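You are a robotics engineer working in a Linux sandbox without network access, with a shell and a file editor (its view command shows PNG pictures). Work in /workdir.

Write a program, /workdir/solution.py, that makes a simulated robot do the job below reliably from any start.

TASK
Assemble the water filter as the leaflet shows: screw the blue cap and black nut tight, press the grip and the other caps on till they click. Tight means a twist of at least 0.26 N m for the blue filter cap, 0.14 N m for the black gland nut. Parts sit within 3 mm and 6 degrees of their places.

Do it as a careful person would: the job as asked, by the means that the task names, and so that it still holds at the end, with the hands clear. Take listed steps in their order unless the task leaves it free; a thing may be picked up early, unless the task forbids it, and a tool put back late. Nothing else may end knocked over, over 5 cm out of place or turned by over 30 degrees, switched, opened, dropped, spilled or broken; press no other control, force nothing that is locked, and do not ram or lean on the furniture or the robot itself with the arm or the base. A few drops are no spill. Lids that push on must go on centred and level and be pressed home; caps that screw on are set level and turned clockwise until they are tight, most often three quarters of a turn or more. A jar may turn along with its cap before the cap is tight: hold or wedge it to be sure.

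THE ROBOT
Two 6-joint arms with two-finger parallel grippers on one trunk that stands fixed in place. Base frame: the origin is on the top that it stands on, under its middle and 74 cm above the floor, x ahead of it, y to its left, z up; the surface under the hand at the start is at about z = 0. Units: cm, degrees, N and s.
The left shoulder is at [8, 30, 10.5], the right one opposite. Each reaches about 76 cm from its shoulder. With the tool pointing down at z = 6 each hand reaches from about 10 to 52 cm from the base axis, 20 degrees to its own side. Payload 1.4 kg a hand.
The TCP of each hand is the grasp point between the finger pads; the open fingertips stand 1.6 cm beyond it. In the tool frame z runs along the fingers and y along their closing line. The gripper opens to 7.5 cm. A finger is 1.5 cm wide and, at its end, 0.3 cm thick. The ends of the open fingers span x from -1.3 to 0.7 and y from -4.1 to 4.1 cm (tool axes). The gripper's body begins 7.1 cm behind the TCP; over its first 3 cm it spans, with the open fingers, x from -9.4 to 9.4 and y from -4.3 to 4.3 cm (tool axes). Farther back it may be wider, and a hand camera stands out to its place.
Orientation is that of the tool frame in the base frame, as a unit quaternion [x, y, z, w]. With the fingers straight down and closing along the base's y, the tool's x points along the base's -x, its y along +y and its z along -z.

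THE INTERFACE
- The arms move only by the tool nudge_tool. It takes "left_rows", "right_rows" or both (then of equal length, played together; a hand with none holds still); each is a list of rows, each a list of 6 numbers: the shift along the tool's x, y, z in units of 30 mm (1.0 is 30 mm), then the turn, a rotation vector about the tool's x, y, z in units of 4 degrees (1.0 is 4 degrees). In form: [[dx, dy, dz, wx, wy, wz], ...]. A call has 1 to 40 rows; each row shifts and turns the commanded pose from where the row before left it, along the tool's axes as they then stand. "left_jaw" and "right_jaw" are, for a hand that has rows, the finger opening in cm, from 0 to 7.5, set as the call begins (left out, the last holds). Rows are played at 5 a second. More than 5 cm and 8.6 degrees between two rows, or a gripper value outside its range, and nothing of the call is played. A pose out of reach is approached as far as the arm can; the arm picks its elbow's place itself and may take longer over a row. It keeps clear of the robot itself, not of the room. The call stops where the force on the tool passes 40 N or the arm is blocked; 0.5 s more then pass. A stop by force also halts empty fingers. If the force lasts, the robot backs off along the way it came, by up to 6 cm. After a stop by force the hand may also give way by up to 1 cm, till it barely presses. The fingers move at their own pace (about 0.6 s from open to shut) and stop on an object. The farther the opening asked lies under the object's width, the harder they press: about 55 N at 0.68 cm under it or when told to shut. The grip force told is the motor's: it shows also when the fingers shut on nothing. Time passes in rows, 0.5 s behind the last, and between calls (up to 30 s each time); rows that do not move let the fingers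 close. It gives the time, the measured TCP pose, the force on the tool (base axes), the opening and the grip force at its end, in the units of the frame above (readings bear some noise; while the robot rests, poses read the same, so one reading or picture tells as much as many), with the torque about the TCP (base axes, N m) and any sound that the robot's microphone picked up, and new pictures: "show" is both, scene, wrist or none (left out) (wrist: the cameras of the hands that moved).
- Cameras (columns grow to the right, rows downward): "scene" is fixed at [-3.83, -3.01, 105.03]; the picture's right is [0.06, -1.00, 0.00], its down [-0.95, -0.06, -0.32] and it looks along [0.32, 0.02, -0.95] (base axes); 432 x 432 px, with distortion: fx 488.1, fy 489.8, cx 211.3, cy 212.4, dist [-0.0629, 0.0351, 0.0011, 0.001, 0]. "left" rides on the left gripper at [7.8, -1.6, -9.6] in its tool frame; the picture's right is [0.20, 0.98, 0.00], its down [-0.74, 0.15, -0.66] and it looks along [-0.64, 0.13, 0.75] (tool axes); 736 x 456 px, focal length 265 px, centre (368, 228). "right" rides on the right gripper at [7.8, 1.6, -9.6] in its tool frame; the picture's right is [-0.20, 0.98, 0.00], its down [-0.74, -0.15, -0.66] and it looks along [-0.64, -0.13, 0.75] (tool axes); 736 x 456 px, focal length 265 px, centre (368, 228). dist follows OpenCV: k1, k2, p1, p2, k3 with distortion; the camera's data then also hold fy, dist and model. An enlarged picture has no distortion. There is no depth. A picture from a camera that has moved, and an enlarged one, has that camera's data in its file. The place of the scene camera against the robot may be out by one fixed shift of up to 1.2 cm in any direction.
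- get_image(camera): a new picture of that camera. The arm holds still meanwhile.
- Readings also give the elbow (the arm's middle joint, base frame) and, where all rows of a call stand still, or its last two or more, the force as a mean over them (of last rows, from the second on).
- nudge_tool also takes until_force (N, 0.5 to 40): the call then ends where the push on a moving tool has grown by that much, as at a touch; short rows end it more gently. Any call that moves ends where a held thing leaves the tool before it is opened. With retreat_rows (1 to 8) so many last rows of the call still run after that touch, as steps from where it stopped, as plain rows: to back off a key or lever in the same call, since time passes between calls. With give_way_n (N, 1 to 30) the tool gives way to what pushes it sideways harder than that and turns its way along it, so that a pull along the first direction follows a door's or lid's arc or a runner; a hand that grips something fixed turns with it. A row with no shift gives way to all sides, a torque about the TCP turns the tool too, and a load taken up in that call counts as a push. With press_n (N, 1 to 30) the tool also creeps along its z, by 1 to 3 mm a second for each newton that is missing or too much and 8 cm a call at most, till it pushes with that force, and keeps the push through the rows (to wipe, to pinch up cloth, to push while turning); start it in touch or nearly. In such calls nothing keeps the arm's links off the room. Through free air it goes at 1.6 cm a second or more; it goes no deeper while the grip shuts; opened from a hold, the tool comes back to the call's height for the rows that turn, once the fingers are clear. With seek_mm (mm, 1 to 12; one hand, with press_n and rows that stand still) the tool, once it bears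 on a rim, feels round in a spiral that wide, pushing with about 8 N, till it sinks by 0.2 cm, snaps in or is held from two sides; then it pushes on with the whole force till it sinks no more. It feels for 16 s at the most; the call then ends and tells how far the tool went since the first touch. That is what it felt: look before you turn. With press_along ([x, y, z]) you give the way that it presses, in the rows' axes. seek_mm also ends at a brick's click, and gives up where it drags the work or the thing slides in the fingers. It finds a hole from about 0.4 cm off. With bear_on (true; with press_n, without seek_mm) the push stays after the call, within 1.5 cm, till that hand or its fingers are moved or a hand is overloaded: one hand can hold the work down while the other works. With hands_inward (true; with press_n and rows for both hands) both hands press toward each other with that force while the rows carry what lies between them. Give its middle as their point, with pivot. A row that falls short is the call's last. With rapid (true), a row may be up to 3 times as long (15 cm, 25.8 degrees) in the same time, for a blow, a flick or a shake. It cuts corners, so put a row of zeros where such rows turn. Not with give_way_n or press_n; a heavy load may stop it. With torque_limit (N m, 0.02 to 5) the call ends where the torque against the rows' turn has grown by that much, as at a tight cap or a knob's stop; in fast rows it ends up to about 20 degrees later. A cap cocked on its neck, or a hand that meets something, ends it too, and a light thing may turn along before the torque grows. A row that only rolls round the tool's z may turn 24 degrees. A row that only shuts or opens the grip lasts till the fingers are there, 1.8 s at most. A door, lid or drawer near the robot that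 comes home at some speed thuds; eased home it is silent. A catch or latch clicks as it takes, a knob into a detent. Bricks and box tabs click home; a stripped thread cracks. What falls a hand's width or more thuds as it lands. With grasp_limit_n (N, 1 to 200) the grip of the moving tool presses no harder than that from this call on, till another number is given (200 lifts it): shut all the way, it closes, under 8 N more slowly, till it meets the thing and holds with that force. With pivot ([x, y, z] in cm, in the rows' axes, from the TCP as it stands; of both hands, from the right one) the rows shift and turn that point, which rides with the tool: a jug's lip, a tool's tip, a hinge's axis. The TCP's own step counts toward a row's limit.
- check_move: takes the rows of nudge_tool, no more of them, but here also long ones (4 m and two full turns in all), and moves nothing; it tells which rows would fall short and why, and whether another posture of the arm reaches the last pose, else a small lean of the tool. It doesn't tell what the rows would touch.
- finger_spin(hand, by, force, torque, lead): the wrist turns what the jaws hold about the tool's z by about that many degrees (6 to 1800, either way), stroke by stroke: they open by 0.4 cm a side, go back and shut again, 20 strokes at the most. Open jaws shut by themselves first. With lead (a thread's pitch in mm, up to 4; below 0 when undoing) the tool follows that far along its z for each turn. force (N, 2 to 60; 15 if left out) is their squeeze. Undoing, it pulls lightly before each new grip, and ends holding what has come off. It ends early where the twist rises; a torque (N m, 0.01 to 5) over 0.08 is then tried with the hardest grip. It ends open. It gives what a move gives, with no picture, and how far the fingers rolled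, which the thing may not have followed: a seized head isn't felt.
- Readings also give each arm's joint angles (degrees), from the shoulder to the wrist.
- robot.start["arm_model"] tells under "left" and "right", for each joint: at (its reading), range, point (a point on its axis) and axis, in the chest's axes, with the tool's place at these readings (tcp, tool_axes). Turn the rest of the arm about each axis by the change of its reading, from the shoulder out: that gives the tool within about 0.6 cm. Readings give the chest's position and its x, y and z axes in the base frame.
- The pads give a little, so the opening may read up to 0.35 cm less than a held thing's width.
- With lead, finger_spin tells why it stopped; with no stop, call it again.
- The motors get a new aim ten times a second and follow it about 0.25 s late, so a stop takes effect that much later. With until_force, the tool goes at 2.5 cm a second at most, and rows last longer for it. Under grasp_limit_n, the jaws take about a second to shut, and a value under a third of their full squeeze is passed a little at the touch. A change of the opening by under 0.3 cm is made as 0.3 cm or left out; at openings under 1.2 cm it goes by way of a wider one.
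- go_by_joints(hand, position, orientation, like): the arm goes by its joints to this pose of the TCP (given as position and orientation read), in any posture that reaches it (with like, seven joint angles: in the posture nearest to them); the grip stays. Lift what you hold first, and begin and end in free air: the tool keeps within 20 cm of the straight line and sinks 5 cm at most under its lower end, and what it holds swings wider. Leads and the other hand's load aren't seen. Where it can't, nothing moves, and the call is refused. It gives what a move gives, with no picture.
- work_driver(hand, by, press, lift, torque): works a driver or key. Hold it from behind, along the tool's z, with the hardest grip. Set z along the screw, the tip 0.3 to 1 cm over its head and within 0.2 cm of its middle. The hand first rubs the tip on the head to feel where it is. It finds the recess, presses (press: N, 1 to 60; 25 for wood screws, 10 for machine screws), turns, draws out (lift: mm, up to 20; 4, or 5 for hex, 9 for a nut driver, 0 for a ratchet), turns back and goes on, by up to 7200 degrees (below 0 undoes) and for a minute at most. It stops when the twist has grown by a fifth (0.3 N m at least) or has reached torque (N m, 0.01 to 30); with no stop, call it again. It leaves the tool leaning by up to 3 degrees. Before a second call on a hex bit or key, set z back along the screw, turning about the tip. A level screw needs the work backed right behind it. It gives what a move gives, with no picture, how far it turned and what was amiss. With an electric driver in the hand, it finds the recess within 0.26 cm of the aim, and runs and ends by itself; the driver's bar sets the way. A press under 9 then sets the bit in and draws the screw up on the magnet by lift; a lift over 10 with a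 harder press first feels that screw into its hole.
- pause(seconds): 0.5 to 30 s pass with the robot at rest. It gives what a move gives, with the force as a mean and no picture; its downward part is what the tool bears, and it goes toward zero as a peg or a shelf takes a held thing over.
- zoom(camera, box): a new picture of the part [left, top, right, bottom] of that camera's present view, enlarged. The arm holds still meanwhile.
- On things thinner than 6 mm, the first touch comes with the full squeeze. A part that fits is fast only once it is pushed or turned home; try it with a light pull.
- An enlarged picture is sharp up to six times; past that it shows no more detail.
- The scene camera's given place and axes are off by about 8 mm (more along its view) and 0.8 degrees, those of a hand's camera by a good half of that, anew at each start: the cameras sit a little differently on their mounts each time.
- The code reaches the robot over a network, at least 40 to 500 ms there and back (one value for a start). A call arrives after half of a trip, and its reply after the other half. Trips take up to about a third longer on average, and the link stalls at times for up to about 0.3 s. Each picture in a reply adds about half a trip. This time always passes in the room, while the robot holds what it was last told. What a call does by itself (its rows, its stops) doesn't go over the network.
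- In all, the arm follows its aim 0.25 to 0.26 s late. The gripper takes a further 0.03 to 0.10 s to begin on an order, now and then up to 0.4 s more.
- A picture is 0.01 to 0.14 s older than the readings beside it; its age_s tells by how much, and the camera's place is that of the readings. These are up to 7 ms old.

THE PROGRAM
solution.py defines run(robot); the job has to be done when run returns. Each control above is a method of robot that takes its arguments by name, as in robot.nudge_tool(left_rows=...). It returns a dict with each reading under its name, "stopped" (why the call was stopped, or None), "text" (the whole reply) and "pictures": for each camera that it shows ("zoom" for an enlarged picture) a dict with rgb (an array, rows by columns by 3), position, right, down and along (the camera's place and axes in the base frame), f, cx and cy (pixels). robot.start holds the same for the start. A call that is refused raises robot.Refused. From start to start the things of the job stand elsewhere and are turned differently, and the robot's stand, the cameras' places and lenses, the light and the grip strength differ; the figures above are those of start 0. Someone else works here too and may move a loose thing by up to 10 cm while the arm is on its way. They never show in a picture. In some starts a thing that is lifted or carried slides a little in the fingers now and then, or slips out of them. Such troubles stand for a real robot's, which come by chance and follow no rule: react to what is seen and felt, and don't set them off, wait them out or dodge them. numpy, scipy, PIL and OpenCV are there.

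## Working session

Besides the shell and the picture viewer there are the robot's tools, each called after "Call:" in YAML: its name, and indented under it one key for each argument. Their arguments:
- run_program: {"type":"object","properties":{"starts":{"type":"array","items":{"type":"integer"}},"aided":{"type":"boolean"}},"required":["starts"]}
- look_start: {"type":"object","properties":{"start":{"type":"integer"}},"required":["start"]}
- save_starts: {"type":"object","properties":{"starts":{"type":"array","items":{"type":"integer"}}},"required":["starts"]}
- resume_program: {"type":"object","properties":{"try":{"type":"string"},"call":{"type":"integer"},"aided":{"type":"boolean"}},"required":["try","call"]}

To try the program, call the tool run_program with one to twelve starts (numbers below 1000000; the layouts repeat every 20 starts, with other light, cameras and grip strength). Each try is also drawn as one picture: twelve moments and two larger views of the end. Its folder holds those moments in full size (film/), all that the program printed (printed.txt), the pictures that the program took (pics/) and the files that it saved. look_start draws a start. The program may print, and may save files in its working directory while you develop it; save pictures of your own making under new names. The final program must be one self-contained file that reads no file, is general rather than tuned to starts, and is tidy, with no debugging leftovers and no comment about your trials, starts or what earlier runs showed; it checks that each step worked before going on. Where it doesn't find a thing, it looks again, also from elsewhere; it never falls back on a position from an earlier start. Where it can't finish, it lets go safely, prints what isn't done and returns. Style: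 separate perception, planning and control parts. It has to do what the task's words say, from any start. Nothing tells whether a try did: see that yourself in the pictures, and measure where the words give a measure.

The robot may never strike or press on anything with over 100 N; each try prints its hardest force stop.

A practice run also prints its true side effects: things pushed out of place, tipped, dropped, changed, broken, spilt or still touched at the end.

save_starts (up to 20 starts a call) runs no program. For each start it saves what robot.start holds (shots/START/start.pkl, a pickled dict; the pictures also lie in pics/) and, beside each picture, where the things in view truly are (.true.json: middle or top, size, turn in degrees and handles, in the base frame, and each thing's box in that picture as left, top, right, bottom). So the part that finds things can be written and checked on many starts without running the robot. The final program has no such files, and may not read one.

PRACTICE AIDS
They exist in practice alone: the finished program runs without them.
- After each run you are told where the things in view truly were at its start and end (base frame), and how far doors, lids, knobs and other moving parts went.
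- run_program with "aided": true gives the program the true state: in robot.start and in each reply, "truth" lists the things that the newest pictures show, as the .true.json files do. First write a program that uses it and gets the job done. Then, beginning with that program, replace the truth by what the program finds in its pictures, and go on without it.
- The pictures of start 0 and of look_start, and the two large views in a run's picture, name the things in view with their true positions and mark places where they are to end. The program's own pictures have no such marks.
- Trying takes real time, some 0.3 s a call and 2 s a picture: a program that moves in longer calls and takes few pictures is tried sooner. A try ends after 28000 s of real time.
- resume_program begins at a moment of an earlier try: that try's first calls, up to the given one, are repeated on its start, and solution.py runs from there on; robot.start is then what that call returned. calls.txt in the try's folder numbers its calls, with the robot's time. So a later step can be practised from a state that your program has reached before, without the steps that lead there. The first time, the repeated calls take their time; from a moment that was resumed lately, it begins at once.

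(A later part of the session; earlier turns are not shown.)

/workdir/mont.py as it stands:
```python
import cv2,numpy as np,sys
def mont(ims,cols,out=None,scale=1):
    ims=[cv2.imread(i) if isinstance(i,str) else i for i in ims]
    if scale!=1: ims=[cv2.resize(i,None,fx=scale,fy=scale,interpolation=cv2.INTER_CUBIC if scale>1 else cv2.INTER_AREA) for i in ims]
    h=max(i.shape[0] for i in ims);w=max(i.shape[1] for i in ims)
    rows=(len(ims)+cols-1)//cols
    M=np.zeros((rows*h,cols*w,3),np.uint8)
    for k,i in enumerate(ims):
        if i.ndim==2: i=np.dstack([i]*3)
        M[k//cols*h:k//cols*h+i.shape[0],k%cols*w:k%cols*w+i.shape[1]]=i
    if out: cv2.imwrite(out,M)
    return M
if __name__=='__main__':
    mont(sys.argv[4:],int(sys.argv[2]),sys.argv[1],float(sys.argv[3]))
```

```bash
cd /workdir && cat src/e_motion.py src/f_look.py src/g_grasp.py
```

```text
from src.d_arm import *  # DEV
# =====================================================================================================================
# PLANNING: free paths
# =====================================================================================================================

LIMIT_MARGIN = 1.5 * DEG
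UPPER_ARM, FINGERS_FROM = 5, 28


class Trouble(Exception):
    """A step did not work."""


def clearance(balls, things, other=None):
    """The least gap between each row of balls and the things, or the balls of the other arm."""
    moving = balls[:, UPPER_ARM:]
    least = np.full(len(balls), 9.0)
    for thing in things:
        local = apply(inv(thing.T), moving[..., :3])
        for solid in thing.solids:
            near = np.linalg.norm(local - solid.centre, axis=-1) - moving[..., 3] < solid.bound + 4
            if near.any():
                np.minimum.at(least, np.nonzero(near)[0], solid.gap(local[near]) - moving[..., 3][near])
    own = balls[:, 16:, None], balls[:, None, :UPPER_ARM]
    pairs = [own] if other is None else [own, (balls[:, :, None], other[None, None])]
    for a, b in pairs:
        least = np.minimum(least, (np.linalg.norm(a[..., :3] - b[..., :3], axis=-1) - a[..., 3] - b[..., 3]).min((1, 2)))
    return least


def between(a, b, step=3 * DEG):
    return np.linspace(a, b, max(2, math.ceil(np.abs((b - a) * [1, 1, 1, 0.7, 0.7, 0.5]).max() / step) + 1))


def line(A, B, step=0.5, turn=2 * DEG):
    """Poses on the straight way from A to B, without A."""
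    twist = twist_between(A, B)
    n = max(1, math.ceil(max(norm(twist[:3]) / step, norm(twist[3:]) / turn)))
    return np.array([twisted(A, twist * (k + 1) / n, A[:3, 3]) for k in range(n)])


def find_path(arm, goal, things, other, margin=1.5):
    """Postures from the present one to the goal that keep clear of everything, or None."""
    def room(q):
        return clearance(arm.balls(q), things, other)

    ends = np.array([arm.q, goal])
    tight = np.minimum(room(ends) - 0.15, margin)

    def free(a, b):
        q = between(a, b)
        need = np.minimum(margin, (tight + 2.5 * np.abs(q[:, None] - ends).max(2)).min(1))
        return bool(np.all(room(q) >= need))

    if free(*ends):
        return between(*ends)
    rng = np.random.default_rng(0)
    raised = np.array([shifted(T, UP * h) @ pose(R=rot(-Y * p * DEG)) for T in arm.true_poses(ends)
                       for h in (2, 4, 7, 11, 16) for p in (0, 12, 25, 40)])
    q, leeway = arm.postures(raised)
    mixed = ends[0] + rng.random((260, 1)) * (ends[1] - ends[0]) + rng.normal(size=(260, 6)) * rng.uniform(0.1, 0.7, (260, 1))
    vias = np.vstack([q[leeway > LIMIT_MARGIN], mixed[arm.chain.leeway(mixed) > LIMIT_MARGIN]])
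    vias = vias[room(vias) > margin]
    nodes = np.vstack([ends, vias])
    cost = np.linalg.norm((nodes[:, None] - nodes) * [1, 1, 1, 0.8, 0.8, 0.6], axis=2) + 0.15
    checked = set()
    for _ in range(400):
        total, before = dijkstra(cost, indices=0, return_predecessors=True)
        if total[1] > 1e5:
            break
        route = [1]
        while route[-1]:
            route.append(before[route[-1]])
        legs = list(zip(route[:0:-1], route[-2::-1]))
        for leg in legs:
            if leg not in checked and not free(nodes[leg[0]], nodes[leg[1]]):
                cost[leg] = cost[leg[::-1]] = 1e6
                break
            checked.add(leg)
        else:
            return np.vstack([between(nodes[a], nodes[b])[k > 0:] for k, (a, b) in enumerate(legs)])
    return None


# =====================================================================================================================
# CONTROL: the robot's calls
# =====================================================================================================================

def rows_along(start, poses, step, turn):
    """Rows of nudge_tool that lead through the poses, no longer than step (cm) and turn (degrees)."""
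    poses = [start, *poses]
    moves = np.array([twist_between(A, B) for A, B in zip(poses, poses[1:])])
    effort = np.maximum(np.linalg.norm(moves[:, :3], axis=1) / step, np.linalg.norm(moves[:, 3:], axis=1) / (turn * DEG))
    marks = np.r_[0, np.cumsum(effort + 1e-9)]
    pace = np.ones(math.ceil(marks[-1]) + (marks[-1] > 2))
    pace[[0, -1]] = 0.5
    rows, now = [], start
    for mark in np.cumsum(pace) / pace.sum() * marks[-1]:
        k = min(np.searchsorted(marks, mark, side="right"), len(moves)) - 1
        T = twisted(poses[k], moves[k] * (mark - marks[k]) / (marks[k + 1] - marks[k]), poses[k][:3, 3])
        local = inv(now) @ T
        rows.append([*map(float, local[:3, 3] / 3), *map(float, rotvec(local[:3, :3]) / (4 * DEG))])
        now = T
    return rows


STILL = [0.0] * 6


class Rig:
    """Sends the robot's calls and keeps both arms' readings up to date."""

    def __init__(self, robot):
        self.robot = robot
        self.arms = {side: Arm(robot.start, side) for side in ("left", "right")}
        self.reply = robot.start

    def other(self, arm):
        return self.arms["left" if arm.side == "right" else "right"]

    def call(self, name, **arguments):
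        try:
            self.reply = getattr(self.robot, name)(**arguments)
        except self.robot.Refused as refusal:
            raise Trouble(f"the robot refused {name}: {refusal}") from refusal
        if "left_position" in self.reply:
            for arm in self.arms.values():
                arm.read(self.reply)
        return self.reply

    def play(self, arm, rows, jaw=None, **options):
        """Plays rows with one hand. Returns why the call was stopped, or None."""
        if jaw is not None:
            options[arm.side + "_jaw"] = float(np.clip(jaw, 0, 7.5))
        for k in range(0, len(rows), 40):
            stopped = self.call("nudge_tool", **{arm.side + "_rows": rows[k:k + 40]}, **options)["stopped"]
            if stopped:
                return stopped
        return None

    def follow(self, arm, postures, step=4.2, turn=7.6, **options):
        return self.play(arm, rows_along(arm.reading, arm.chain.forward(postures)[0], step, turn), **options)

    def straight(self, arm, goal, step=2.0, turn=5.0, **options):
        """Moves the hand straight to a true pose."""
        q, leeway = arm.postures(line(arm.T, goal, 1.0, 4 * DEG))
        if leeway.min() < min(-0.3 * DEG, arm.chain.leeway(arm.q) - 0.3 * DEG):
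            raise Trouble(f"the {arm.side} hand can't reach along its way")
        return self.follow(arm, q, step, turn, **options)

    def picture(self, arm, box=None):
        """A view of the hand's camera, whole or enlarged."""
        if box is None:
            picture = self.call("get_image", camera=arm.side)["pictures"][arm.side]
        else:
            picture = self.call("zoom", camera=arm.side, box=[int(round(b)) for b in box])["pictures"]["zoom"]
        arm.note(camera_pose(picture) @ inv(arm.told_mount))
        return View(picture, arm.T @ arm.mount, arm.gains)
from src.e_motion import *  # DEV
# =====================================================================================================================
# PLANNING: places to look from
# =====================================================================================================================

FOCAL, PICTURE = 265.0, np.array([736, 456])


def viewpoints(arm, target, distance, elevation, count=1200, seed=0, pixels=((250, 90), (490, 170))):
    """Reachable postures from which the hand's camera has the target in the free part of its picture."""
    rng = np.random.default_rng(seed)
    bearing, rise = rng.uniform(0, 2 * math.pi, count), rng.uniform(*elevation, count) * DEG
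    back = np.c_[np.cos(bearing) * np.cos(rise), np.sin(bearing) * np.cos(rise), np.sin(rise)]
    sight = unit(np.c_[(rng.uniform(*pixels, (count, 2)) - PICTURE / 2) / FOCAL, np.ones(count)])
    tilt = np.cross(sight, -back)
    aim = Rotation.from_rotvec(unit(tilt) * np.arccos(np.clip(-(sight * back).sum(1), -1, 1))[:, None])
    cameras = np.tile(np.eye(4), (count, 1, 1))
    cameras[:, :3, :3] = (Rotation.from_rotvec(back * rng.uniform(0, 2 * math.pi, (count, 1))) * aim).as_matrix()
    cameras[:, :3, 3] = target + back * rng.uniform(*distance, (count, 1))
    q, leeway = arm.postures(cameras @ inv(arm.mount))
    return q[leeway > 3 * DEG], cameras[leeway > 3 * DEG]


def zoom_box(arm, points, pad=1.0, most=5.5):
    """The box of the arm's picture that holds these points with a margin (cm), or None if that is most of it."""
    q = apply(inv(arm.T @ arm.mount), points)
    q[:, 2] = np.maximum(q[:, 2], 2)
    pixels, margin = q[:, :2] / q[:, 2:] * FOCAL + PICTURE / 2, pad * FOCAL / q[:, 2:]
    low, high = np.clip((pixels - margin).min(0), 0, PICTURE), np.clip((pixels + margin).max(0), 0, PICTURE)
    share = max(((high - low) / PICTURE).max(), 1 / most)
    if share > 0.85:
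        return None
    corner = np.clip((low + high - share * PICTURE) / 2, 0, (1 - share) * PICTURE)
    return [*corner, *(corner + share * PICTURE)]
from src.f_look import *  # DEV
# =====================================================================================================================
# PLANNING: grasps
# =====================================================================================================================

PAD = np.array([0, 0, 1.3])
SPINS = np.array([pose(R=rot(UP * a * DEG)) for a in range(0, 360, 10)])
HOVER, STANDOFF, JAW_ROOM, RELEASE_ROOM = 0.7, 4.0, 2.4, 1.0


def grasp(part, lean, height=None):
    """The part's pose in the tool frame, with the fingers leaning from its axis by so many degrees."""
    R = rot(Y * (math.pi + lean * DEG))
    return pose(PAD - R[:, 2] * (part.grip_at if height is None else height), R)


def backed_off(T, by):
    """Hand poses drawn back, half along the fingers and half upward."""
    T = np.array(T)
    T[..., :3, 3] += by * unit(UP - T[..., :3, 2])
    return T


def raised(T, by):
    T = np.array(T)
    T[..., 2, 3] += by
    return T


def comfort(arm, ways, gap, things, least=0.12):
    """Rates ways (n x k poses of the hand) by joint leeway and free room; -inf where one isn't passable."""
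    score, n = np.full(len(ways), -np.inf), np.arange(len(ways))
    q, leeway = arm.postures(ways[:, 0])
    room = np.full(len(ways), 9.0)
    for k in range(ways.shape[1]):
        if k:
            q, more = arm.postures(ways[n, k])
            leeway = np.minimum(leeway, more)
        n, q, leeway, room = (a[leeway > 2 * LIMIT_MARGIN] for a in (n, q, leeway, room))
        if not len(n):
            return score
        balls = arm.balls(q, gap, load=False)
        room = np.minimum(room, np.minimum(clearance(balls, things), clearance(balls[:, :FINGERS_FROM], things) - 0.5))
    score[n] = np.where(room > least, np.minimum(leeway / DEG, 15) / 10 + 1.5 * np.minimum(room, 1), -np.inf)
    return score


def release_height(part, in_hand):
    """How low the part's foot can go before the fingertips come down on what takes it."""
    if part.finish != "slide":
        return part.seat
    tips = apply(inv(in_hand), [(0.62, 0, 1.6), (-0.55, 0, 1.6)])[:, 2].min()
    return max(part.seat, (RIM if part.height < 1 else part.entry) + 0.2 - tips)


def fitting_scores(arm, part, in_hand, things):
    """Rates each spin of the part about its axis for putting it in its place."""
    low = release_height(part, in_hand)
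    levels = [low, (low + part.over) / 2, max(part.over, low) + HOVER + 0.8]
    ways = np.stack([pose((*part.site, z)) @ SPINS @ inv(in_hand) for z in levels], axis=1)
    ways = np.concatenate([ways, backed_off(ways[:, :1], 3.0)], axis=1)
    return comfort(arm, ways, part.width + RELEASE_ROOM, things, 0.05)


def picking_scores(arm, part, T, in_hand, things):
    """Rates each spin about the part's axis for taking it up from the pose T."""
    hands = T @ SPINS @ inv(in_hand)
    ways = np.stack([hands, backed_off(hands, 1.5), backed_off(hands, STANDOFF), raised(hands, 3.0)], axis=1)
    return comfort(arm, ways, min(part.width + JAW_ROOM, 7.5), things), hands


class Plan:
    def __init__(self, score, arm, in_hand, hand, rest=None):
        self.score, self.arm, self.in_hand, self.hand, self.rest = score, arm, in_hand, hand, rest


def direct_plan(arms, part, things):
    """The best grasp with which one hand can both take the part and put it in its place, or None."""
    plans = []
    for arm in arms:
        for lean in range(-10, 66, 5):
            in_hand = grasp(part, lean)
            picks, hands = picking_scores(arm, part, part.T, in_hand, things)
            if picks.max() > -np.inf:
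                score = picks.max() + fitting_scores(arm, part, in_hand, things).max() - abs(lean - 17) / 20
                plans.append(Plan(score, arm, in_hand, hands[picks.argmax()]))
    return max((plan for plan in plans if plan.score > -np.inf), key=lambda plan: plan.score, default=None)
```

```bash
cd /workdir && cat src/h_eyes.py src/i_moves.py src/j_skills.py devhook.py m1.py build.py
```

```text
from src.g_grasp import *  # DEV
# =====================================================================================================================
# PERCEPTION: what is known of the bench, and measuring with the hands' cameras
# =====================================================================================================================

class Bench:
    """Where everything is believed to be, in the work frame."""

    def __init__(self):
        self.parts = leaflet_parts()
        self.furniture = [TABLE]

    def landmarks(self):
        return [BOARD, BODY] + [part.thing() for part in self.parts if part.done]

    def loose(self, without=None):
        return [part.thing() for part in self.parts if part.T is not None and not part.done and part is not without]

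    def things(self, without=None):
        return self.furniture + self.landmarks() + self.loose(without)

    def mouth(self, part):
        """The middle of the opening, or of the pin's end, that takes the part."""
        if part.onto is None:
            return np.r_[part.site, part.entry]
        return apply(part.onto.T, UP * part.onto.height)


def best_fit(things, scenes, about, prior, tries=2, enough=0.75):
    fits = []
    for seed in range(tries):
        fits.append(Fit(things, scenes, about, prior).search(seed).refine())
        if fits[-1].support > enough:
            break
    return max(fits, key=lambda fit: fit.score)


def part_spread(T, shift, tilt):
    """The covariance of a round part's pose: its spin about its own axis is no unknown."""
    cov = spread(shift, (tilt, tilt, 0.01))
    cov[3:, 3:] = T[:3, :3] @ cov[3:, 3:] @ T[:3, :3].T
    return cov


class Eyes:
    def __init__(self, rig, bench):
        self.rig, self.bench = rig, bench

    def hands(self, without=None):
        arms = self.rig.arms.values()
        return [arm.hand() for arm in arms] + [arm.held.thing(arm.T @ arm.held.in_hand) for arm in arms
                                               if arm.held not in (None, without)]

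    def find_mount(self, arm):
        """Measures where the camera sits, from the look of its own fingers."""
        fingers = Thing(hand_solids(arm.gap))
        tips = apply(arm.T, [(0, s * (arm.gap / 2 + 1), z) for s in (1, -1) for z in (2.5, -3)])
        views = [self.rig.picture(arm), self.rig.picture(arm, zoom_box(arm, tips, 0.6))]
        for view in views:
            view.T = arm.told_mount
        scenes = [(view, [Thing([PALM])]) for view in views]
        fit = best_fit([fingers], scenes[:1], np.zeros(3), spread(0.6, 0.5), 5, 1.0)
        fit.scenes = scenes
        fit.refine((4, 3, 2, 1.5, 1.2))
        arm.mount = inv(fit.motion) @ arm.told_mount
        DBG("mount", arm.side, fit)  # DBG
        return fit.support > 0.45

    def locate(self, arm):
        """Takes a whole picture, and learns from the board in it where the hand truly is."""
        view = self.rig.picture(arm)
        prior = arm.pose_doubt() * 1.5 + spread(0.05, 0.1)
        scene = (view, self.bench.furniture + self.bench.loose() + self.hands())
        fit = best_fit(self.bench.landmarks(), [scene], arm.T[:3, 3], prior, 3, 0.7)
        DBG("locate", arm.side, fit)  # DBG
        if fit.support > 0.5 and fit.count > 50:
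            arm.learn(inv(fit.motion) @ arm.T, prior, fit.cov)
            view.T = arm.T @ arm.mount
        return view

    def close_up(self, arm, points, pad=0.8):
        return self.rig.picture(arm, zoom_box(arm, points, pad))

    def refit(self, arm, part, view):
        """The fit of a part that should be about where it was."""
        level = angle(part.T[:3, 2], UP) < 3 * DEG
        prior = part_spread(part.T, (0.4, 0.4, 0.1 if level else 0.4), 0.7 if level else 4)
        fit = best_fit([part.thing()], [(view, self.bench.things(part) + self.hands())], part.middle(), prior, 3)
        DBG("refit", part.name, fit)  # DBG
        return fit

    def in_hand(self, arm, slack):
        """Measures anew how the held part sits in the fingers."""
        part = arm.held
        T = arm.T @ part.in_hand
        view = self.close_up(arm, apply(T, part.corners))
        T = arm.T @ part.in_hand
        turn = frame_change(arm.T[:3, :3] @ grasp(part, 0)[:3, :3])
        prior = turn @ spread((0.25, 0.06, 0.25), (1, 4, 1)) @ turn.T * slack ** 2
        fit = best_fit([part.thing(T)], [(view, self.bench.things() + self.hands(part))], apply(arm.T, PAD), prior, 3)
        DBG("inhand", part.name, fit)  # DBG
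        if fit.support > 0.45:
            part.in_hand = inv(arm.T) @ fit.T
        return fit.support > 0.45

    def at_work(self, arms, part, T, hidden=None):
        """Close views of a part at the pose T and of what takes it, each squared with the assembly's own edges."""
        mouth = self.bench.mouth(part)
        reach = 2.6 if part.site == BIG else 1.7
        rim = mouth + [(x, y, z) for x in (-reach, reach) for y in (-reach, reach) for z in (0, -2.5)]
        corners = apply(T, part.corners)
        points = np.vstack([rim, corners[corners[:, 2] > mouth[2] - 1]])
        views = []
        for arm in arms:
            view = self.close_up(arm, points, 0.5)
            scene = (view, self.bench.furniture + self.bench.loose(part) + self.hands(part) + [part.thing(T)])
            fit = best_fit(self.bench.landmarks(), [scene], mouth, spread(0.12, 0.25))
            DBG("square", arm.side, fit)  # DBG
            if fit.support > 0.35:
                view.T = inv(fit.motion) @ view.T
            views.append(view)
        return [(view, self.bench.things(part) + self.hands(part)) for view in views]

    def compare(self, holder, watchers, slack=1.0):
        """Measures the held part against what takes it, from all these cameras. Returns its pose, or None."""
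        part = holder.held
        scenes = self.at_work([holder] + watchers, part, holder.T @ part.in_hand)
        T = holder.T @ part.in_hand
        fit = best_fit([part.thing(T)], scenes, apply(holder.T, PAD), part_spread(T, 0.2 * slack, 2 * slack), 3, 0.7)
        DBG("compare", part.name, fit)  # DBG
        if fit.support < 0.4:
            return None
        part.in_hand = inv(holder.T) @ fit.T
        return fit.T

    def inspect(self, arms, part, guess):
        """Measures a part that was put in its place and let go. Returns its pose, or None."""
        scenes = self.at_work(arms, part, guess)
        shown = apply(guess, UP * part.height * 0.8)
        fit = best_fit([part.thing(guess)], scenes, shown, part_spread(guess, (0.15, 0.15, 0.5), 1.5), 4, 0.7)
        DBG("inspect", part.name, fit)  # DBG
        return fit.T if fit.support > 0.4 else None
from src.h_eyes import *  # DEV
# =====================================================================================================================
# CONTROL: getting about
# =====================================================================================================================

PARKED = np.radians([0, -15, 95, 65, 90, 0])


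class Mover:
    def __init__(self, rig, bench, eyes):
        self.rig, self.bench, self.eyes = rig, bench, eyes

    def other_balls(self, arm):
        other = self.rig.other(arm)
        return other.balls(other.q[None])[0]

    def travel(self, arm, q, shoo=True):
        """Takes the arm to a posture round all that is in the way. Returns whether it found a way."""
        other = self.rig.other(arm)
        if shoo and clearance(arm.balls(q[None]), [], self.other_balls(arm))[0] < 4:
            self.park(other)
        path = find_path(arm, q, self.bench.things(), self.other_balls(arm))
        if path is None:
            return shoo and self.park(other) and self.travel(arm, q, False)
        pace = (4.2, 7.6) if arm.held is None else (3.0, 6.0)
        stopped = self.rig.follow(arm, path, *pace)
        if stopped or np.abs(arm.q - q).max() > 5 * DEG:
            raise Trouble(f"the {arm.side} arm was held up on its way: {stopped}")
        return True

    def go(self, arm, T):
        q, leeway = arm.postures(T[None])
        if leeway[0] < 0 or not self.travel(arm, q[0]):
            raise Trouble(f"the {arm.side} arm finds no way")

    def park(self, arm):
        return np.abs(arm.q - PARKED).max() < 3 * DEG or self.travel(arm, PARKED, False)

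    def settle(self, arm, goal, point, tolerance=0.07, tries=3):
        """Moves straight to the goal, and takes up what friction leaves over at a point of the tool."""
        for _ in range(tries):
            self.rig.straight(arm, goal, 1.0, 3.0)
            miss = twist_between(arm.T, goal, apply(arm.T, point))
            LOG("settle", miss[:3], miss[3:] / DEG, arm.force)  # DBG
            if norm(miss[:3]) < tolerance and norm(miss[3:]) < 0.8 * DEG:
                break

    def look_at(self, arm, target, distance, elevation, cost=None, keep_off=None, without=None):
        """Takes the arm to where its camera has a free view of the target."""
        q, cameras = viewpoints(arm, target, distance, elevation, 4000, len(self.rig.reply["text"]))
        camera = arm.T @ arm.mount
        seen = apply(inv(camera), target)
        if (distance[0] < norm(seen) < distance[1] and norm(seen[:2] / seen[2] - (0, -0.35)) < 0.45
                and elevation[0] < 90 - angle(camera[:3, 3] - target, UP) / DEG < elevation[1]):
            q, cameras = np.vstack([q, arm.q]), np.vstack([cameras, camera[None]])
        costs = 0.25 * np.abs(q - arm.q).sum(1) - 0.5 * np.all(q == arm.q, axis=1)
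        costs += 0 if cost is None else cost(cameras[:, :3, 3])
        screens = self.bench.things(without) + [self.rig.other(arm).hand()]
        for k in np.argsort(costs)[:150]:
            balls, eye = arm.balls(q[k][None]), cameras[k, :3, 3]
            if clearance(balls, self.bench.things(), keep_off)[0] < 2.5:
                continue
            if cast(screens, eye, unit(target - eye)[None])[0][0] < norm(target - eye) - 3.2:
                continue
            if np.all(q[k] == arm.q) or self.travel(arm, q[k], keep_off is None):
                return True
        return False
from src.i_moves import *  # DEV
# =====================================================================================================================
# CONTROL: taking a part and putting it in its place
# =====================================================================================================================

def aligned(T, foot, axis=UP):
    """The pose of a round part nearest to T that has this foot and axis."""
    return pose(foot, rot(swing(T[:3, 2], axis)) @ T[:3, :3])


class Fitter:
    def __init__(self, robot):
        self.rig, self.bench = Rig(robot), Bench()
        self.eyes = Eyes(self.rig, self.bench)
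        self.mover = Mover(self.rig, self.bench, self.eyes)
        self.arms = list(self.rig.arms.values())

    def jaw(self, arm, opening, **options):
        self.rig.play(arm, [STILL] * 2, opening, **options)

    def take(self, part, plan):
        arm = plan.arm
        self.mover.go(arm, backed_off(plan.hand, STANDOFF))
        self.jaw(arm, part.width + JAW_ROOM)
        self.eyes.locate(arm)
        fit = self.eyes.refit(arm, part, self.eyes.close_up(arm, apply(part.T, part.corners), 1.3))
        if fit.support < 0.5:
            raise Trouble(f"the {part.name} isn't where it was")
        part.T = fit.T
        hand = aligned(plan.hand @ plan.in_hand, part.T[:3, 3], part.T[:3, 2]) @ inv(plan.in_hand)
        self.mover.settle(arm, hand, PAD, 0.1)
        self.rig.play(arm, [STILL] * 6, 0, grasp_limit_n=part.squeeze)
        LOG("gripped", arm.gap, arm.grip, arm.force)  # DBG
        if abs(arm.gap - part.width + 0.15) > 0.6:
            raise Trouble(f"the fingers missed the {part.name}")
        part.in_hand, arm.held, part.T = inv(arm.T) @ part.T, part, None
        self.rig.straight(arm, raised(arm.T, 3.0), 0.8)
        self.eyes.in_hand(arm, 1.0)
        LOG("lifted", arm.gap, arm.grip, twist_between(plan.in_hand, aligned(plan.in_hand, part.in_hand[:3, 3], part.in_hand[:3, 2]), PAD))  # DBG

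    def bring(self, arm):
        part = arm.held
        scores = fitting_scores(arm, part, part.in_hand, self.bench.things())
        if scores.max() == -np.inf:
            raise Trouble(f"the {part.name} can't be put in as it is held")
        mouth = self.bench.mouth(part)
        over = pose((*mouth[:2], part.over + HOVER)) @ SPINS[scores.argmax()] @ inv(part.in_hand)
        self.mover.go(arm, raised(over, 0.8))
        self.eyes.locate(arm)
        return self.watch(arm, mouth)

    def watch(self, arm, mouth):
        """Brings the other hand's camera to where it sees the work from the side."""
        watcher = self.rig.other(arm)
        own = unit(((arm.T @ arm.mount)[:3, 3] - mouth)[:2])
        low = raised(arm.T, mouth[2] - 2 - apply(arm.T, PAD)[2])
        sweep = arm.balls(arm.postures(np.array([arm.T, low, backed_off(arm.T, 3)]))[0]).reshape(-1, 4)
        if not self.mover.look_at(watcher, mouth + UP, (17, 30), (8, 40), lambda eyes: 3 * (
                unit((eyes - mouth)[:, :2]) @ own) ** 2 + 0.04 * np.linalg.norm(eyes - mouth, axis=1), sweep):
            return []
        self.eyes.locate(watcher)
        return [watcher]

    def put_foot(self, arm, foot, **options):
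        part = arm.held
        self.mover.settle(arm, aligned(arm.T @ part.in_hand, foot) @ inv(part.in_hand), part.in_hand[:3, 3], **options)

    def line_up(self, arm, watchers, z):
        part = arm.held
        foot = np.r_[self.bench.mouth(part)[:2], z]
        for attempt in range(5):
            self.put_foot(arm, foot)
            T = self.eyes.compare(arm, watchers, 1.5 if attempt == 0 else 0.7)
            if T is None:
                raise Trouble(f"the {part.name} can't be seen in the hand")
            LOG("line_up", T[:3, 3] - foot, swing(UP, T[:3, 2]) / DEG)  # DBG
            if norm((T[:3, 3] - foot)[:2]) < 0.08 and angle(T[:3, 2], UP) < 1.0 * DEG:
                return

    def let_go(self, arm):
        part, T = arm.held, arm.T @ arm.held.in_hand
        self.rig.play(arm, [STILL] * 4, part.width + RELEASE_ROOM, grasp_limit_n=200)
        arm.held, part.T = None, T
        self.rig.straight(arm, backed_off(arm.T, 3.0))
import pickle as _pk, time as _tm, os as _os
np.set_printoptions(precision=2,suppress=True,linewidth=200)
_R=[None]
class Logged:
    """dev only: records calls and replies"""
    def __init__(s, robot, n=0):
        s._r=robot; s.start=robot.start; s.Refused=robot.Refused; s.n=n; s.t=0; _R[0]=s
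        s._f=open('log.stream','wb'); s._put('start',{},robot.start); s._l=open('dbg.txt','w'); _os.makedirs('dbg',exist_ok=True)
    def _put(s,name,kw,r):
        if isinstance(r,dict):
            s.t=r.get('time',s.t)
            r=dict(r); r['pictures']={k:{**p,'rgb':cv2.imencode('.jpg',np.asarray(p['rgb']),[cv2.IMWRITE_JPEG_QUALITY,97,cv2.IMWRITE_JPEG_SAMPLING_FACTOR,cv2.IMWRITE_JPEG_SAMPLING_FACTOR_444])[1]} for k,p in r.get('pictures',{}).items()}
        _pk.dump((name,kw,r),s._f); s._f.flush()
    def __getattr__(s,name):
        def f(**kw):
            s.n+=1
            try: r=getattr(s._r,name)(**kw)
            except s.Refused as e:
                s._put(name,kw,str(e)); raise
            s._put(name,kw,r)
            if r.get('stopped') or r.get('sound') or r.get('sounds'): LOG('  !',name,r.get('stopped'),r.get('sound') or r.get('sounds') or '')
            return r
        return f
def LOG(*a):
    s=_R[0]; print(f'[{s.n} {s.t:.0f}s]',*[round(x,2) if isinstance(x,float) else x for x in a],file=s._l,flush=True)
def DBG(kind,name,fit):
    s=_R[0]; LOG('   ',kind,name,fit.twist[:3],fit.twist[3:]/DEG,'sup',fit.support,fit.count,'sc',float(fit.score))
    ims=[]
    for v,others in fit.scenes:
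        im=(255*(v.rgb[:,:,::-1]/255.)**.7).astype(np.uint8).copy()
        o=Outline(v,[t.at(fit.motion@t.T) for t in fit.things],others,np.zeros(3),5.0)
        if len(o):
            for p,m,c in zip(o.pixels,*o.measure(1.0)): cv2.circle(im,(int(p[0]*16),int(p[1]*16)),14,(0,255,0) if abs(m)<1.2 and c>.15 else (255,0,255),-1,cv2.LINE_AA,4)
        cv2.putText(im,f'{s.n} {kind} {name} {fit.support:.2f}',(5,20),0,.7,(0,0,255),2); ims.append(im)
    for k,im in enumerate(ims): cv2.imwrite(f'dbg/{s.n:04d}_{kind}{k}.jpg',im,[cv2.IMWRITE_JPEG_QUALITY,85])
def SAVE(F,tag=''):
    import sys,types; m=types.ModuleType(Fitter.__module__); m.__dict__.update(globals()); sys.modules[Fitter.__module__]=m
    r=F.rig.robot; rep=F.rig.reply; F.rig.robot=None; F.rig.reply={'text':rep['text']}
    _pk.dump(F,open(f'ck_{r.n}.pkl','wb')); F.rig.robot=r; F.rig.reply=rep; LOG('SAVE',tag)
class _U(_pk.Unpickler):
    def find_class(s,m,n): return globals()[n] if n in globals() and m.split('.')[0] not in('numpy','scipy','builtins') else super().find_class(m,n)
def RESTORE(robot,run,n):
    F=_U(open(f'/workdir/runs/{run}/ck_{n}.pkl','rb')).load(); F.rig.robot=Logged(robot,n)
    for p,q in zip(F.bench.parts,leaflet_parts()):
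        for k,v in vars(q).items():
            if k not in('T','in_hand','done','onto','in_stand'): setattr(p,k,v)
    F.rig.call('pause',seconds=.5); return F
def AIDED(F):
    st=F.rig.robot.start; tr=st['truth']; TR={t['name']:t for t in (tr['things'] if isinstance(tr,dict) else tr)}
    b=TR['filter pump body']['centre']; W=pose([-b[0],-b[1],0])
    for a in F.arms: a.work=W; a.read(st)
    lf=TR['water filter leaflet']['centre']
    F.bench.furniture+=[Thing([Hull(OTHER,[(x,y,z) for x,z in((-9.6,0),(9.6,0),(1,26.5),(9.6,26.5)) for y in(-22,22)])],W@pose([lf[0],lf[1],0])),Thing([box(OTHER,(-10,6),(-8,8),(0,100))],W)]
    for p in F.bench.parts:
        t=[t for n,t in TR.items() if p.name.split()[0 if 'cap' in p.name else -1] in n.split()]
        if p.T is None and t:
            c=apply(W,t[0]['centre']); tl=t[0]['tilt']*DEG; ax=np.array([np.sign(c[0])*math.sin(tl),0,math.cos(tl)]); p.T=axis_pose(c-ax*p.height/2,ax)
    up=[[0,0,-.5,0,0,0]]+[[0,0,-.5,0,-1,0]]*4
    F.rig.call('nudge_tool',left_rows=up,right_rows=up)
    for a in F.arms: F.eyes.find_mount(a)
    for a in F.arms:
        F.mover.look_at(a,np.array([0,0,4.]),(30,38),(45,80)); F.eyes.locate(a); F.mover.park(a); F.eyes.locate(a)
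def run(robot):
    F=Fitter(Logged(robot)); AIDED(F)
    for part in F.bench.parts[:3]:
        SAVE(F,part.name)
        plan=direct_plan(F.arms,part,F.bench.things(part)); arm=plan.arm
        F.take(part,plan)
        W=F.bring(arm); SAVE(F,'brought')
        F.line_up(arm,W,part.entry+.4); SAVE(F,'lined')
        low=release_height(part,part.in_hand); m=F.bench.mouth(part)
        for z in [part.entry-.6]+list(np.linspace(part.entry-.6,low,4)[1:]):
            F.put_foot(arm,np.r_[m[:2],z],tries=1)
            T=F.eyes.compare(arm,W,.7); LOG('down',z,None if T is None else (T[:3,3]-np.r_[m[:2],z],swing(UP,T[:3,2])/DEG))
        F.let_go(arm)
        T=F.eyes.inspect([arm]+W,part,aligned(part.T,np.r_[part.site,part.seat])); LOG('seated',None if T is None else (T[:3,3],swing(UP,T[:3,2])/DEG))
        part.T=T if T is not None else pose((*part.site,part.seat)); part.done=True
    SAVE(F,'end')
import sys,re,glob
# usage: build.py main_file   (dev build)  |  build.py final
def cat(fs,drop): return '\n\n'.join(''.join(l for l in open(f) if not l.rstrip().endswith(drop)).strip('\n')+'\n' for f in fs)
fs=sorted(glob.glob('src/?_*.py'))
if sys.argv[1]=='final': s=cat(fs,('# DEV','# DBG'))
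else: s='import os\nos.environ["OMP_NUM_THREADS"]=os.environ["OPENBLAS_NUM_THREADS"]="1"\n'+cat(fs,('# DEV',))+'\n\n'+open('devhook.py').read()+'\n\n'+cat([sys.argv[1]],('# DEV',))
open('solution.py','w').write(s);compile(s,'solution.py','exec')
```

```bash
cd /workdir && ls runs runs/010_start1 runs/010_start1/dbg | head -120 && tail -40 runs/010_start1/dbg.txt; ls v | head -80
```

```text
runs:
002_start0
003_start0
004_start0
005_start0
006_start0
006_start15
006_start7
007_start1
008_start0
008_start1
008_start10
008_start15
008_start7
009_start1
010_start1

runs/010_start1:
calls.txt
ck_13.pkl
ck_27.pkl
ck_32.pkl
ck_48.pkl
ck_60.pkl
ck_69.pkl
ck_85.pkl
dbg
dbg.txt
film
film.png
log.stream
pics
printed.txt
solution.py

runs/010_start1/dbg:
0003_mount0.jpg
0003_mount1.jpg
0005_mount0.jpg
0005_mount1.jpg
0007_locate0.jpg
0009_locate0.jpg
0011_locate0.jpg
0013_locate0.jpg
0016_locate0.jpg
0017_refit0.jpg
0023_inhand0.jpg
0025_locate0.jpg
0027_locate0.jpg
0031_square0.jpg
0032_compare0.jpg
0032_compare1.jpg
0032_square0.jpg
0034_square0.jpg
0035_compare0.jpg
0035_compare1.jpg
0035_square0.jpg
0037_square0.jpg
0038_compare0.jpg
0038_compare1.jpg
0038_square0.jpg
0040_square0.jpg
0041_compare0.jpg
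0041_compare1.jpg
0041_square0.jpg
0043_square0.jpg
0044_compare0.jpg
0044_compare1.jpg
0044_square0.jpg
0047_square0.jpg
0048_inspect0.jpg
0048_inspect1.jpg
0048_square0.jpg
0051_locate0.jpg
0052_refit0.jpg
0057_inhand0.jpg
0059_locate0.jpg
0060_locate0.jpg
0063_square0.jpg
0064_compare0.jpg
0064_compare1.jpg
0064_square0.jpg
0068_square0.jpg
0069_compare0.jpg
0069_compare1.jpg
0069_square0.jpg
0071_square0.jpg
0072_compare0.jpg
0072_compare1.jpg
0072_square0.jpg
0074_square0.jpg
0075_compare0.jpg
0075_compare1.jpg
0075_square0.jpg
0077_square0.jpg
0078_compare0.jpg
0078_compare1.jpg
0078_square0.jpg
0080_square0.jpg
0081_compare0.jpg
0081_compare1.jpg
0081_square0.jpg
0084_square0.jpg
0085_inspect0.jpg
0085_inspect1.jpg
0085_square0.jpg
0088_locate0.jpg
0089_refit0.jpg
[64 80s] line_up [-0.08  0.    0.  ] [ 0.33 -0.17  0.  ]
[65 82s] settle [-0.06 -0.06 -0.12] [-0.08  0.33 -0.03] [-2.1 -2.3 -2.8]
[66 83s] settle [-0.02  0.12 -0.05] [ 0.06 -0.    0.17] [-1.9 -1.2 -2.1]
[67 84s] settle [ 0.01  0.   -0.01] [0.08 0.01 0.08] [-0.6 -0.5  2. ]
[68 84s]     square right [ 0.02  0.03 -0.06] [ 0.03 -0.06 -0.01] sup 0.9 718 sc 1.09
[69 84s]     square left [-0.08  0.02  0.01] [-0.02 -0.2   0.03] sup 0.83 512 sc 1.14
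[69 84s]     compare carbon core [ 0.04 -0.06  0.06] [ 0.06 -0.01  0.  ] sup 0.97 218 sc 1.16
[69 84s] line_up [ 0.05 -0.02  0.05] [ 0.06 -0.07  0.  ]
[69 84s] SAVE lined
[70 87s] settle [0.12 0.07 0.09] [ 0.16 -0.16 -0.12] [3.5 1.4 3.5]
[71 87s]     square right [-0.01  0.07 -0.  ] [ 0.05 -0.12  0.1 ] sup 0.91 744 sc 1.12
[72 87s]     square left [-0.08  0.01 -0.  ] [-0.04 -0.19  0.01] sup 0.82 524 sc 1.15
[72 87s]     compare carbon core [ 0.02 -0.06 -0.04] [ 0.13  0.06 -0.  ] sup 0.96 160 sc 1.16
[72 87s] down 11.8 (array([-0.05, -0.04, -0.14]), array([ 0.07,  0.21, -0.  ]))
[73 90s] settle [0.03 0.11 0.01] [-0.02 -0.4   0.09] [2.5 0.9 1.9]
[74 90s]     square right [0.03 0.02 0.01] [ 0.04 -0.13  0.01] sup 0.9 808 sc 1.08
[75 90s]     square left [-0.09  0.02  0.01] [-0.04 -0.19  0.02] sup 0.83 582 sc 1.1
[75 90s]     compare carbon core [-0.03  0.07 -0.02] [-0.13  0.01  0.  ] sup 0.94 133 sc 1.09
[75 90s] down 9.61 (array([-0.05, -0.04, -0.03]), array([-0.16,  0.33,  0.  ]))
[76 93s] settle [0.05 0.08 0.02] [ 0.15  0.03 -0.06] [3.7 1.9 2.1]
[77 93s]     square right [0.03 0.06 0.01] [ 0.05 -0.12  0.03] sup 0.88 837 sc 1.05
[78 93s]     square left [-0.08  0.01  0.  ] [-0.14 -0.39 -0.01] sup 0.78 585 sc 1.0
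[78 93s]     compare carbon core [ 0.   -0.04 -0.  ] [-0.2   0.01 -0.  ] sup 0.94 104 sc 1.15
[78 93s] down 7.42 (array([-0.03, -0.08, -0.02]), array([-0.35, -0.06,  0.  ]))
[79 96s] settle [-0.04  0.09  0.05] [ 0.28  0.13 -0.03] [2.6 0.5 1.7]
[80 96s]     square right [0.04 0.02 0.01] [ 0.02 -0.15  0.02] sup 0.84 789 sc 0.98
[81 96s]     square left [-0.09  0.02  0.01] [-0.15 -0.39 -0.  ] sup 0.79 557 sc 1.01
[81 96s]     compare carbon core [-0.03  0.02  0.01] [ 0.09  0.14 -0.  ] sup 0.9 75 sc 0.85
[81 96s] down 5.22 (array([ 0.  , -0.03, -0.04]), array([-0.19, -0.03,  0.  ]))
[84 100s]     square right [ 0.12 -0.08  0.01] [ 0.14 -0.26 -0.07] sup 0.8 847 sc 0.92
[85 100s]     square left [-0.09  0.01  0.01] [-0.15 -0.4  -0.03] sup 0.78 584 sc 1.01
[85 100s]     inspect carbon core [-0.08  0.03  0.6 ] [-0.17  0.47  0.  ] sup 0.83 144 sc 1.0
[85 100s] seated (array([-0.14, -5.59,  3.9 ]), array([-0.17,  0.47,  0.  ]))
[85 100s] SAVE gasket
[88 106s]     locate right [0.1  0.02 0.04] [ 0.1  -0.24 -0.12] sup 0.9 525 sc 1.09
[89 106s]     refit gasket [-0.07 -0.02  0.08] [0.   0.28 0.  ] sup 0.79 296 sc 1.01
[90 109s] settle [ 0.07 -0.08 -0.11] [-0.03 -0.22 -0.09] [ 0.1 -0.5  0.9]
[91 110s] settle [0.04 0.   0.16] [-0.09  0.01  0.03] [ 3.1  1.  -0.1]
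[92 111s] settle [-0.08 -0.07  0.04] [-0.26  0.33  0.  ] [-0.4  0.  -1.1]
[93 116s] gripped 2.55 5.6 [1.2 0.7 2.3]
a.png
b.png
c.png
d.png
```

```bash
cd /workdir && python mont.py v/a.png 2 1 runs/010_start1/dbg/0085_inspect0.jpg runs/010_start1/dbg/0085_inspect1.jpg runs/010_start1/dbg/0088_locate0.jpg runs/010_start1/dbg/0089_refit0.jpg; ls runs/010_start1/pics | tail; ls pics | head -30; cat runs/010_start1/printed.txt | tail -20
```

```text
096_zoom.json
096_zoom.png
100_zoom.json
100_zoom.png
101_zoom.json
101_zoom.png
105_right.json
105_right.png
106_zoom.json
106_zoom.png
Traceback (most recent call last):
  File "solution.py", line 1434, in run
    F.take(part,plan)
    ~~~~~~^^^^^^^^^^^
  File "solution.py", line 1313, in take
    raise Trouble(f"the fingers missed the {part.name}")
<run_path>.Trouble: the fingers missed the gasket
```

View /workdir/v/a.png

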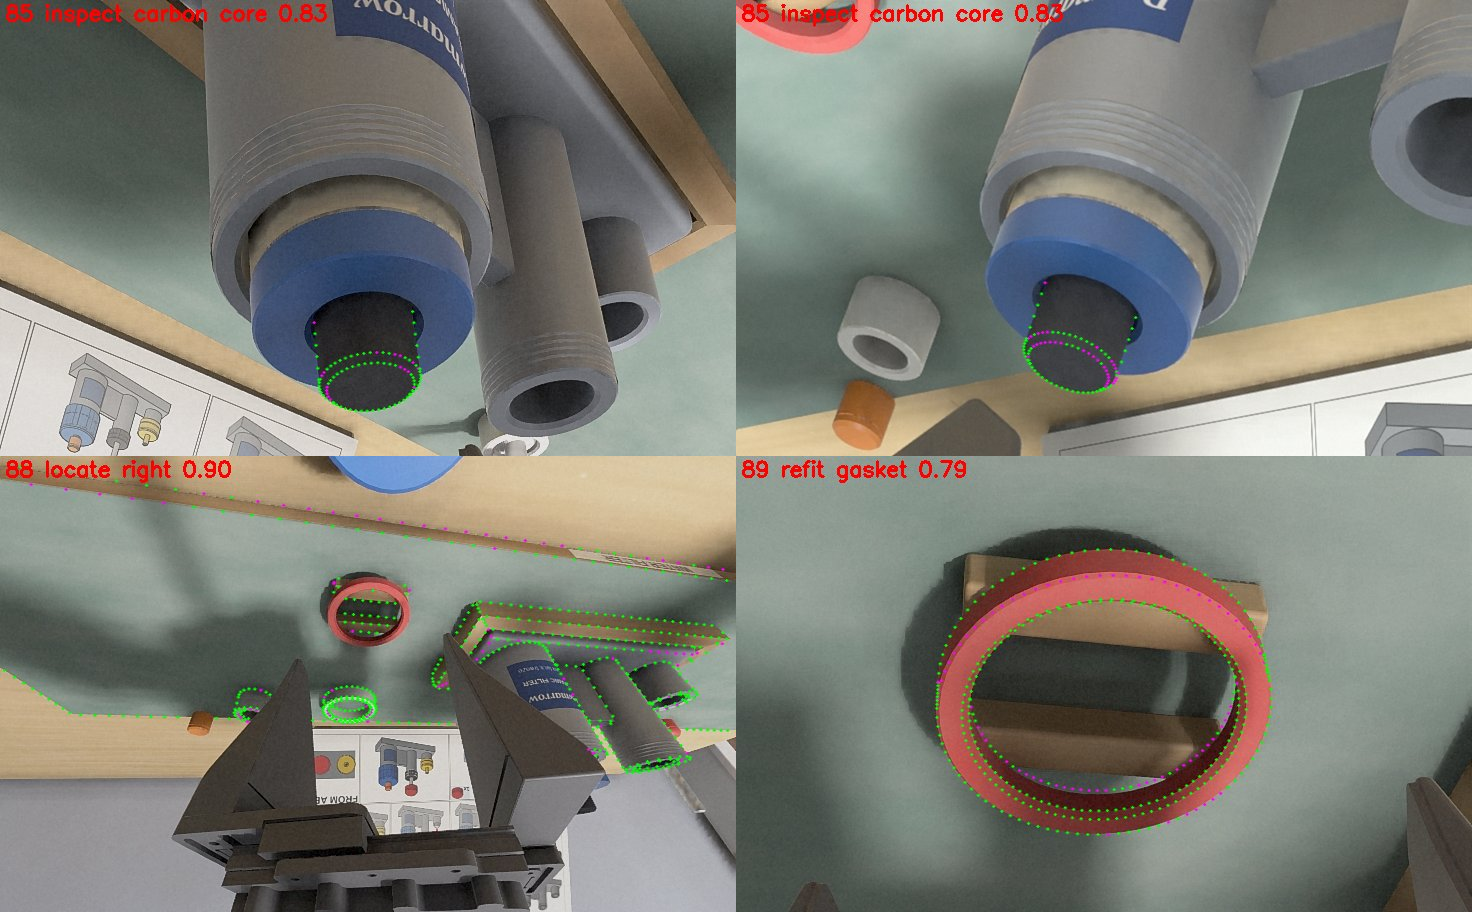

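```bash
cd /workdir && ls runs/010_start1/film; python - <<'E'
from PIL import Image
im=Image.open('runs/010_start1/film.png'); print(im.size)
E
tail -5 runs/010_start1/calls.txt
```

```text
00_0s.png
01_13s.png
02_25s.png
03_30s.png
04_44s.png
05_56s.png
06_68s.png
07_82s.png
08_93s.png
09_99s.png
10_110s.png
11_116s.png
(1280, 1000)
89 106.8 s zoom
90 109.1 s nudge_tool
91 110.2 s nudge_tool
92 111.2 s nudge_tool
93 116.3 s nudge_tool
```

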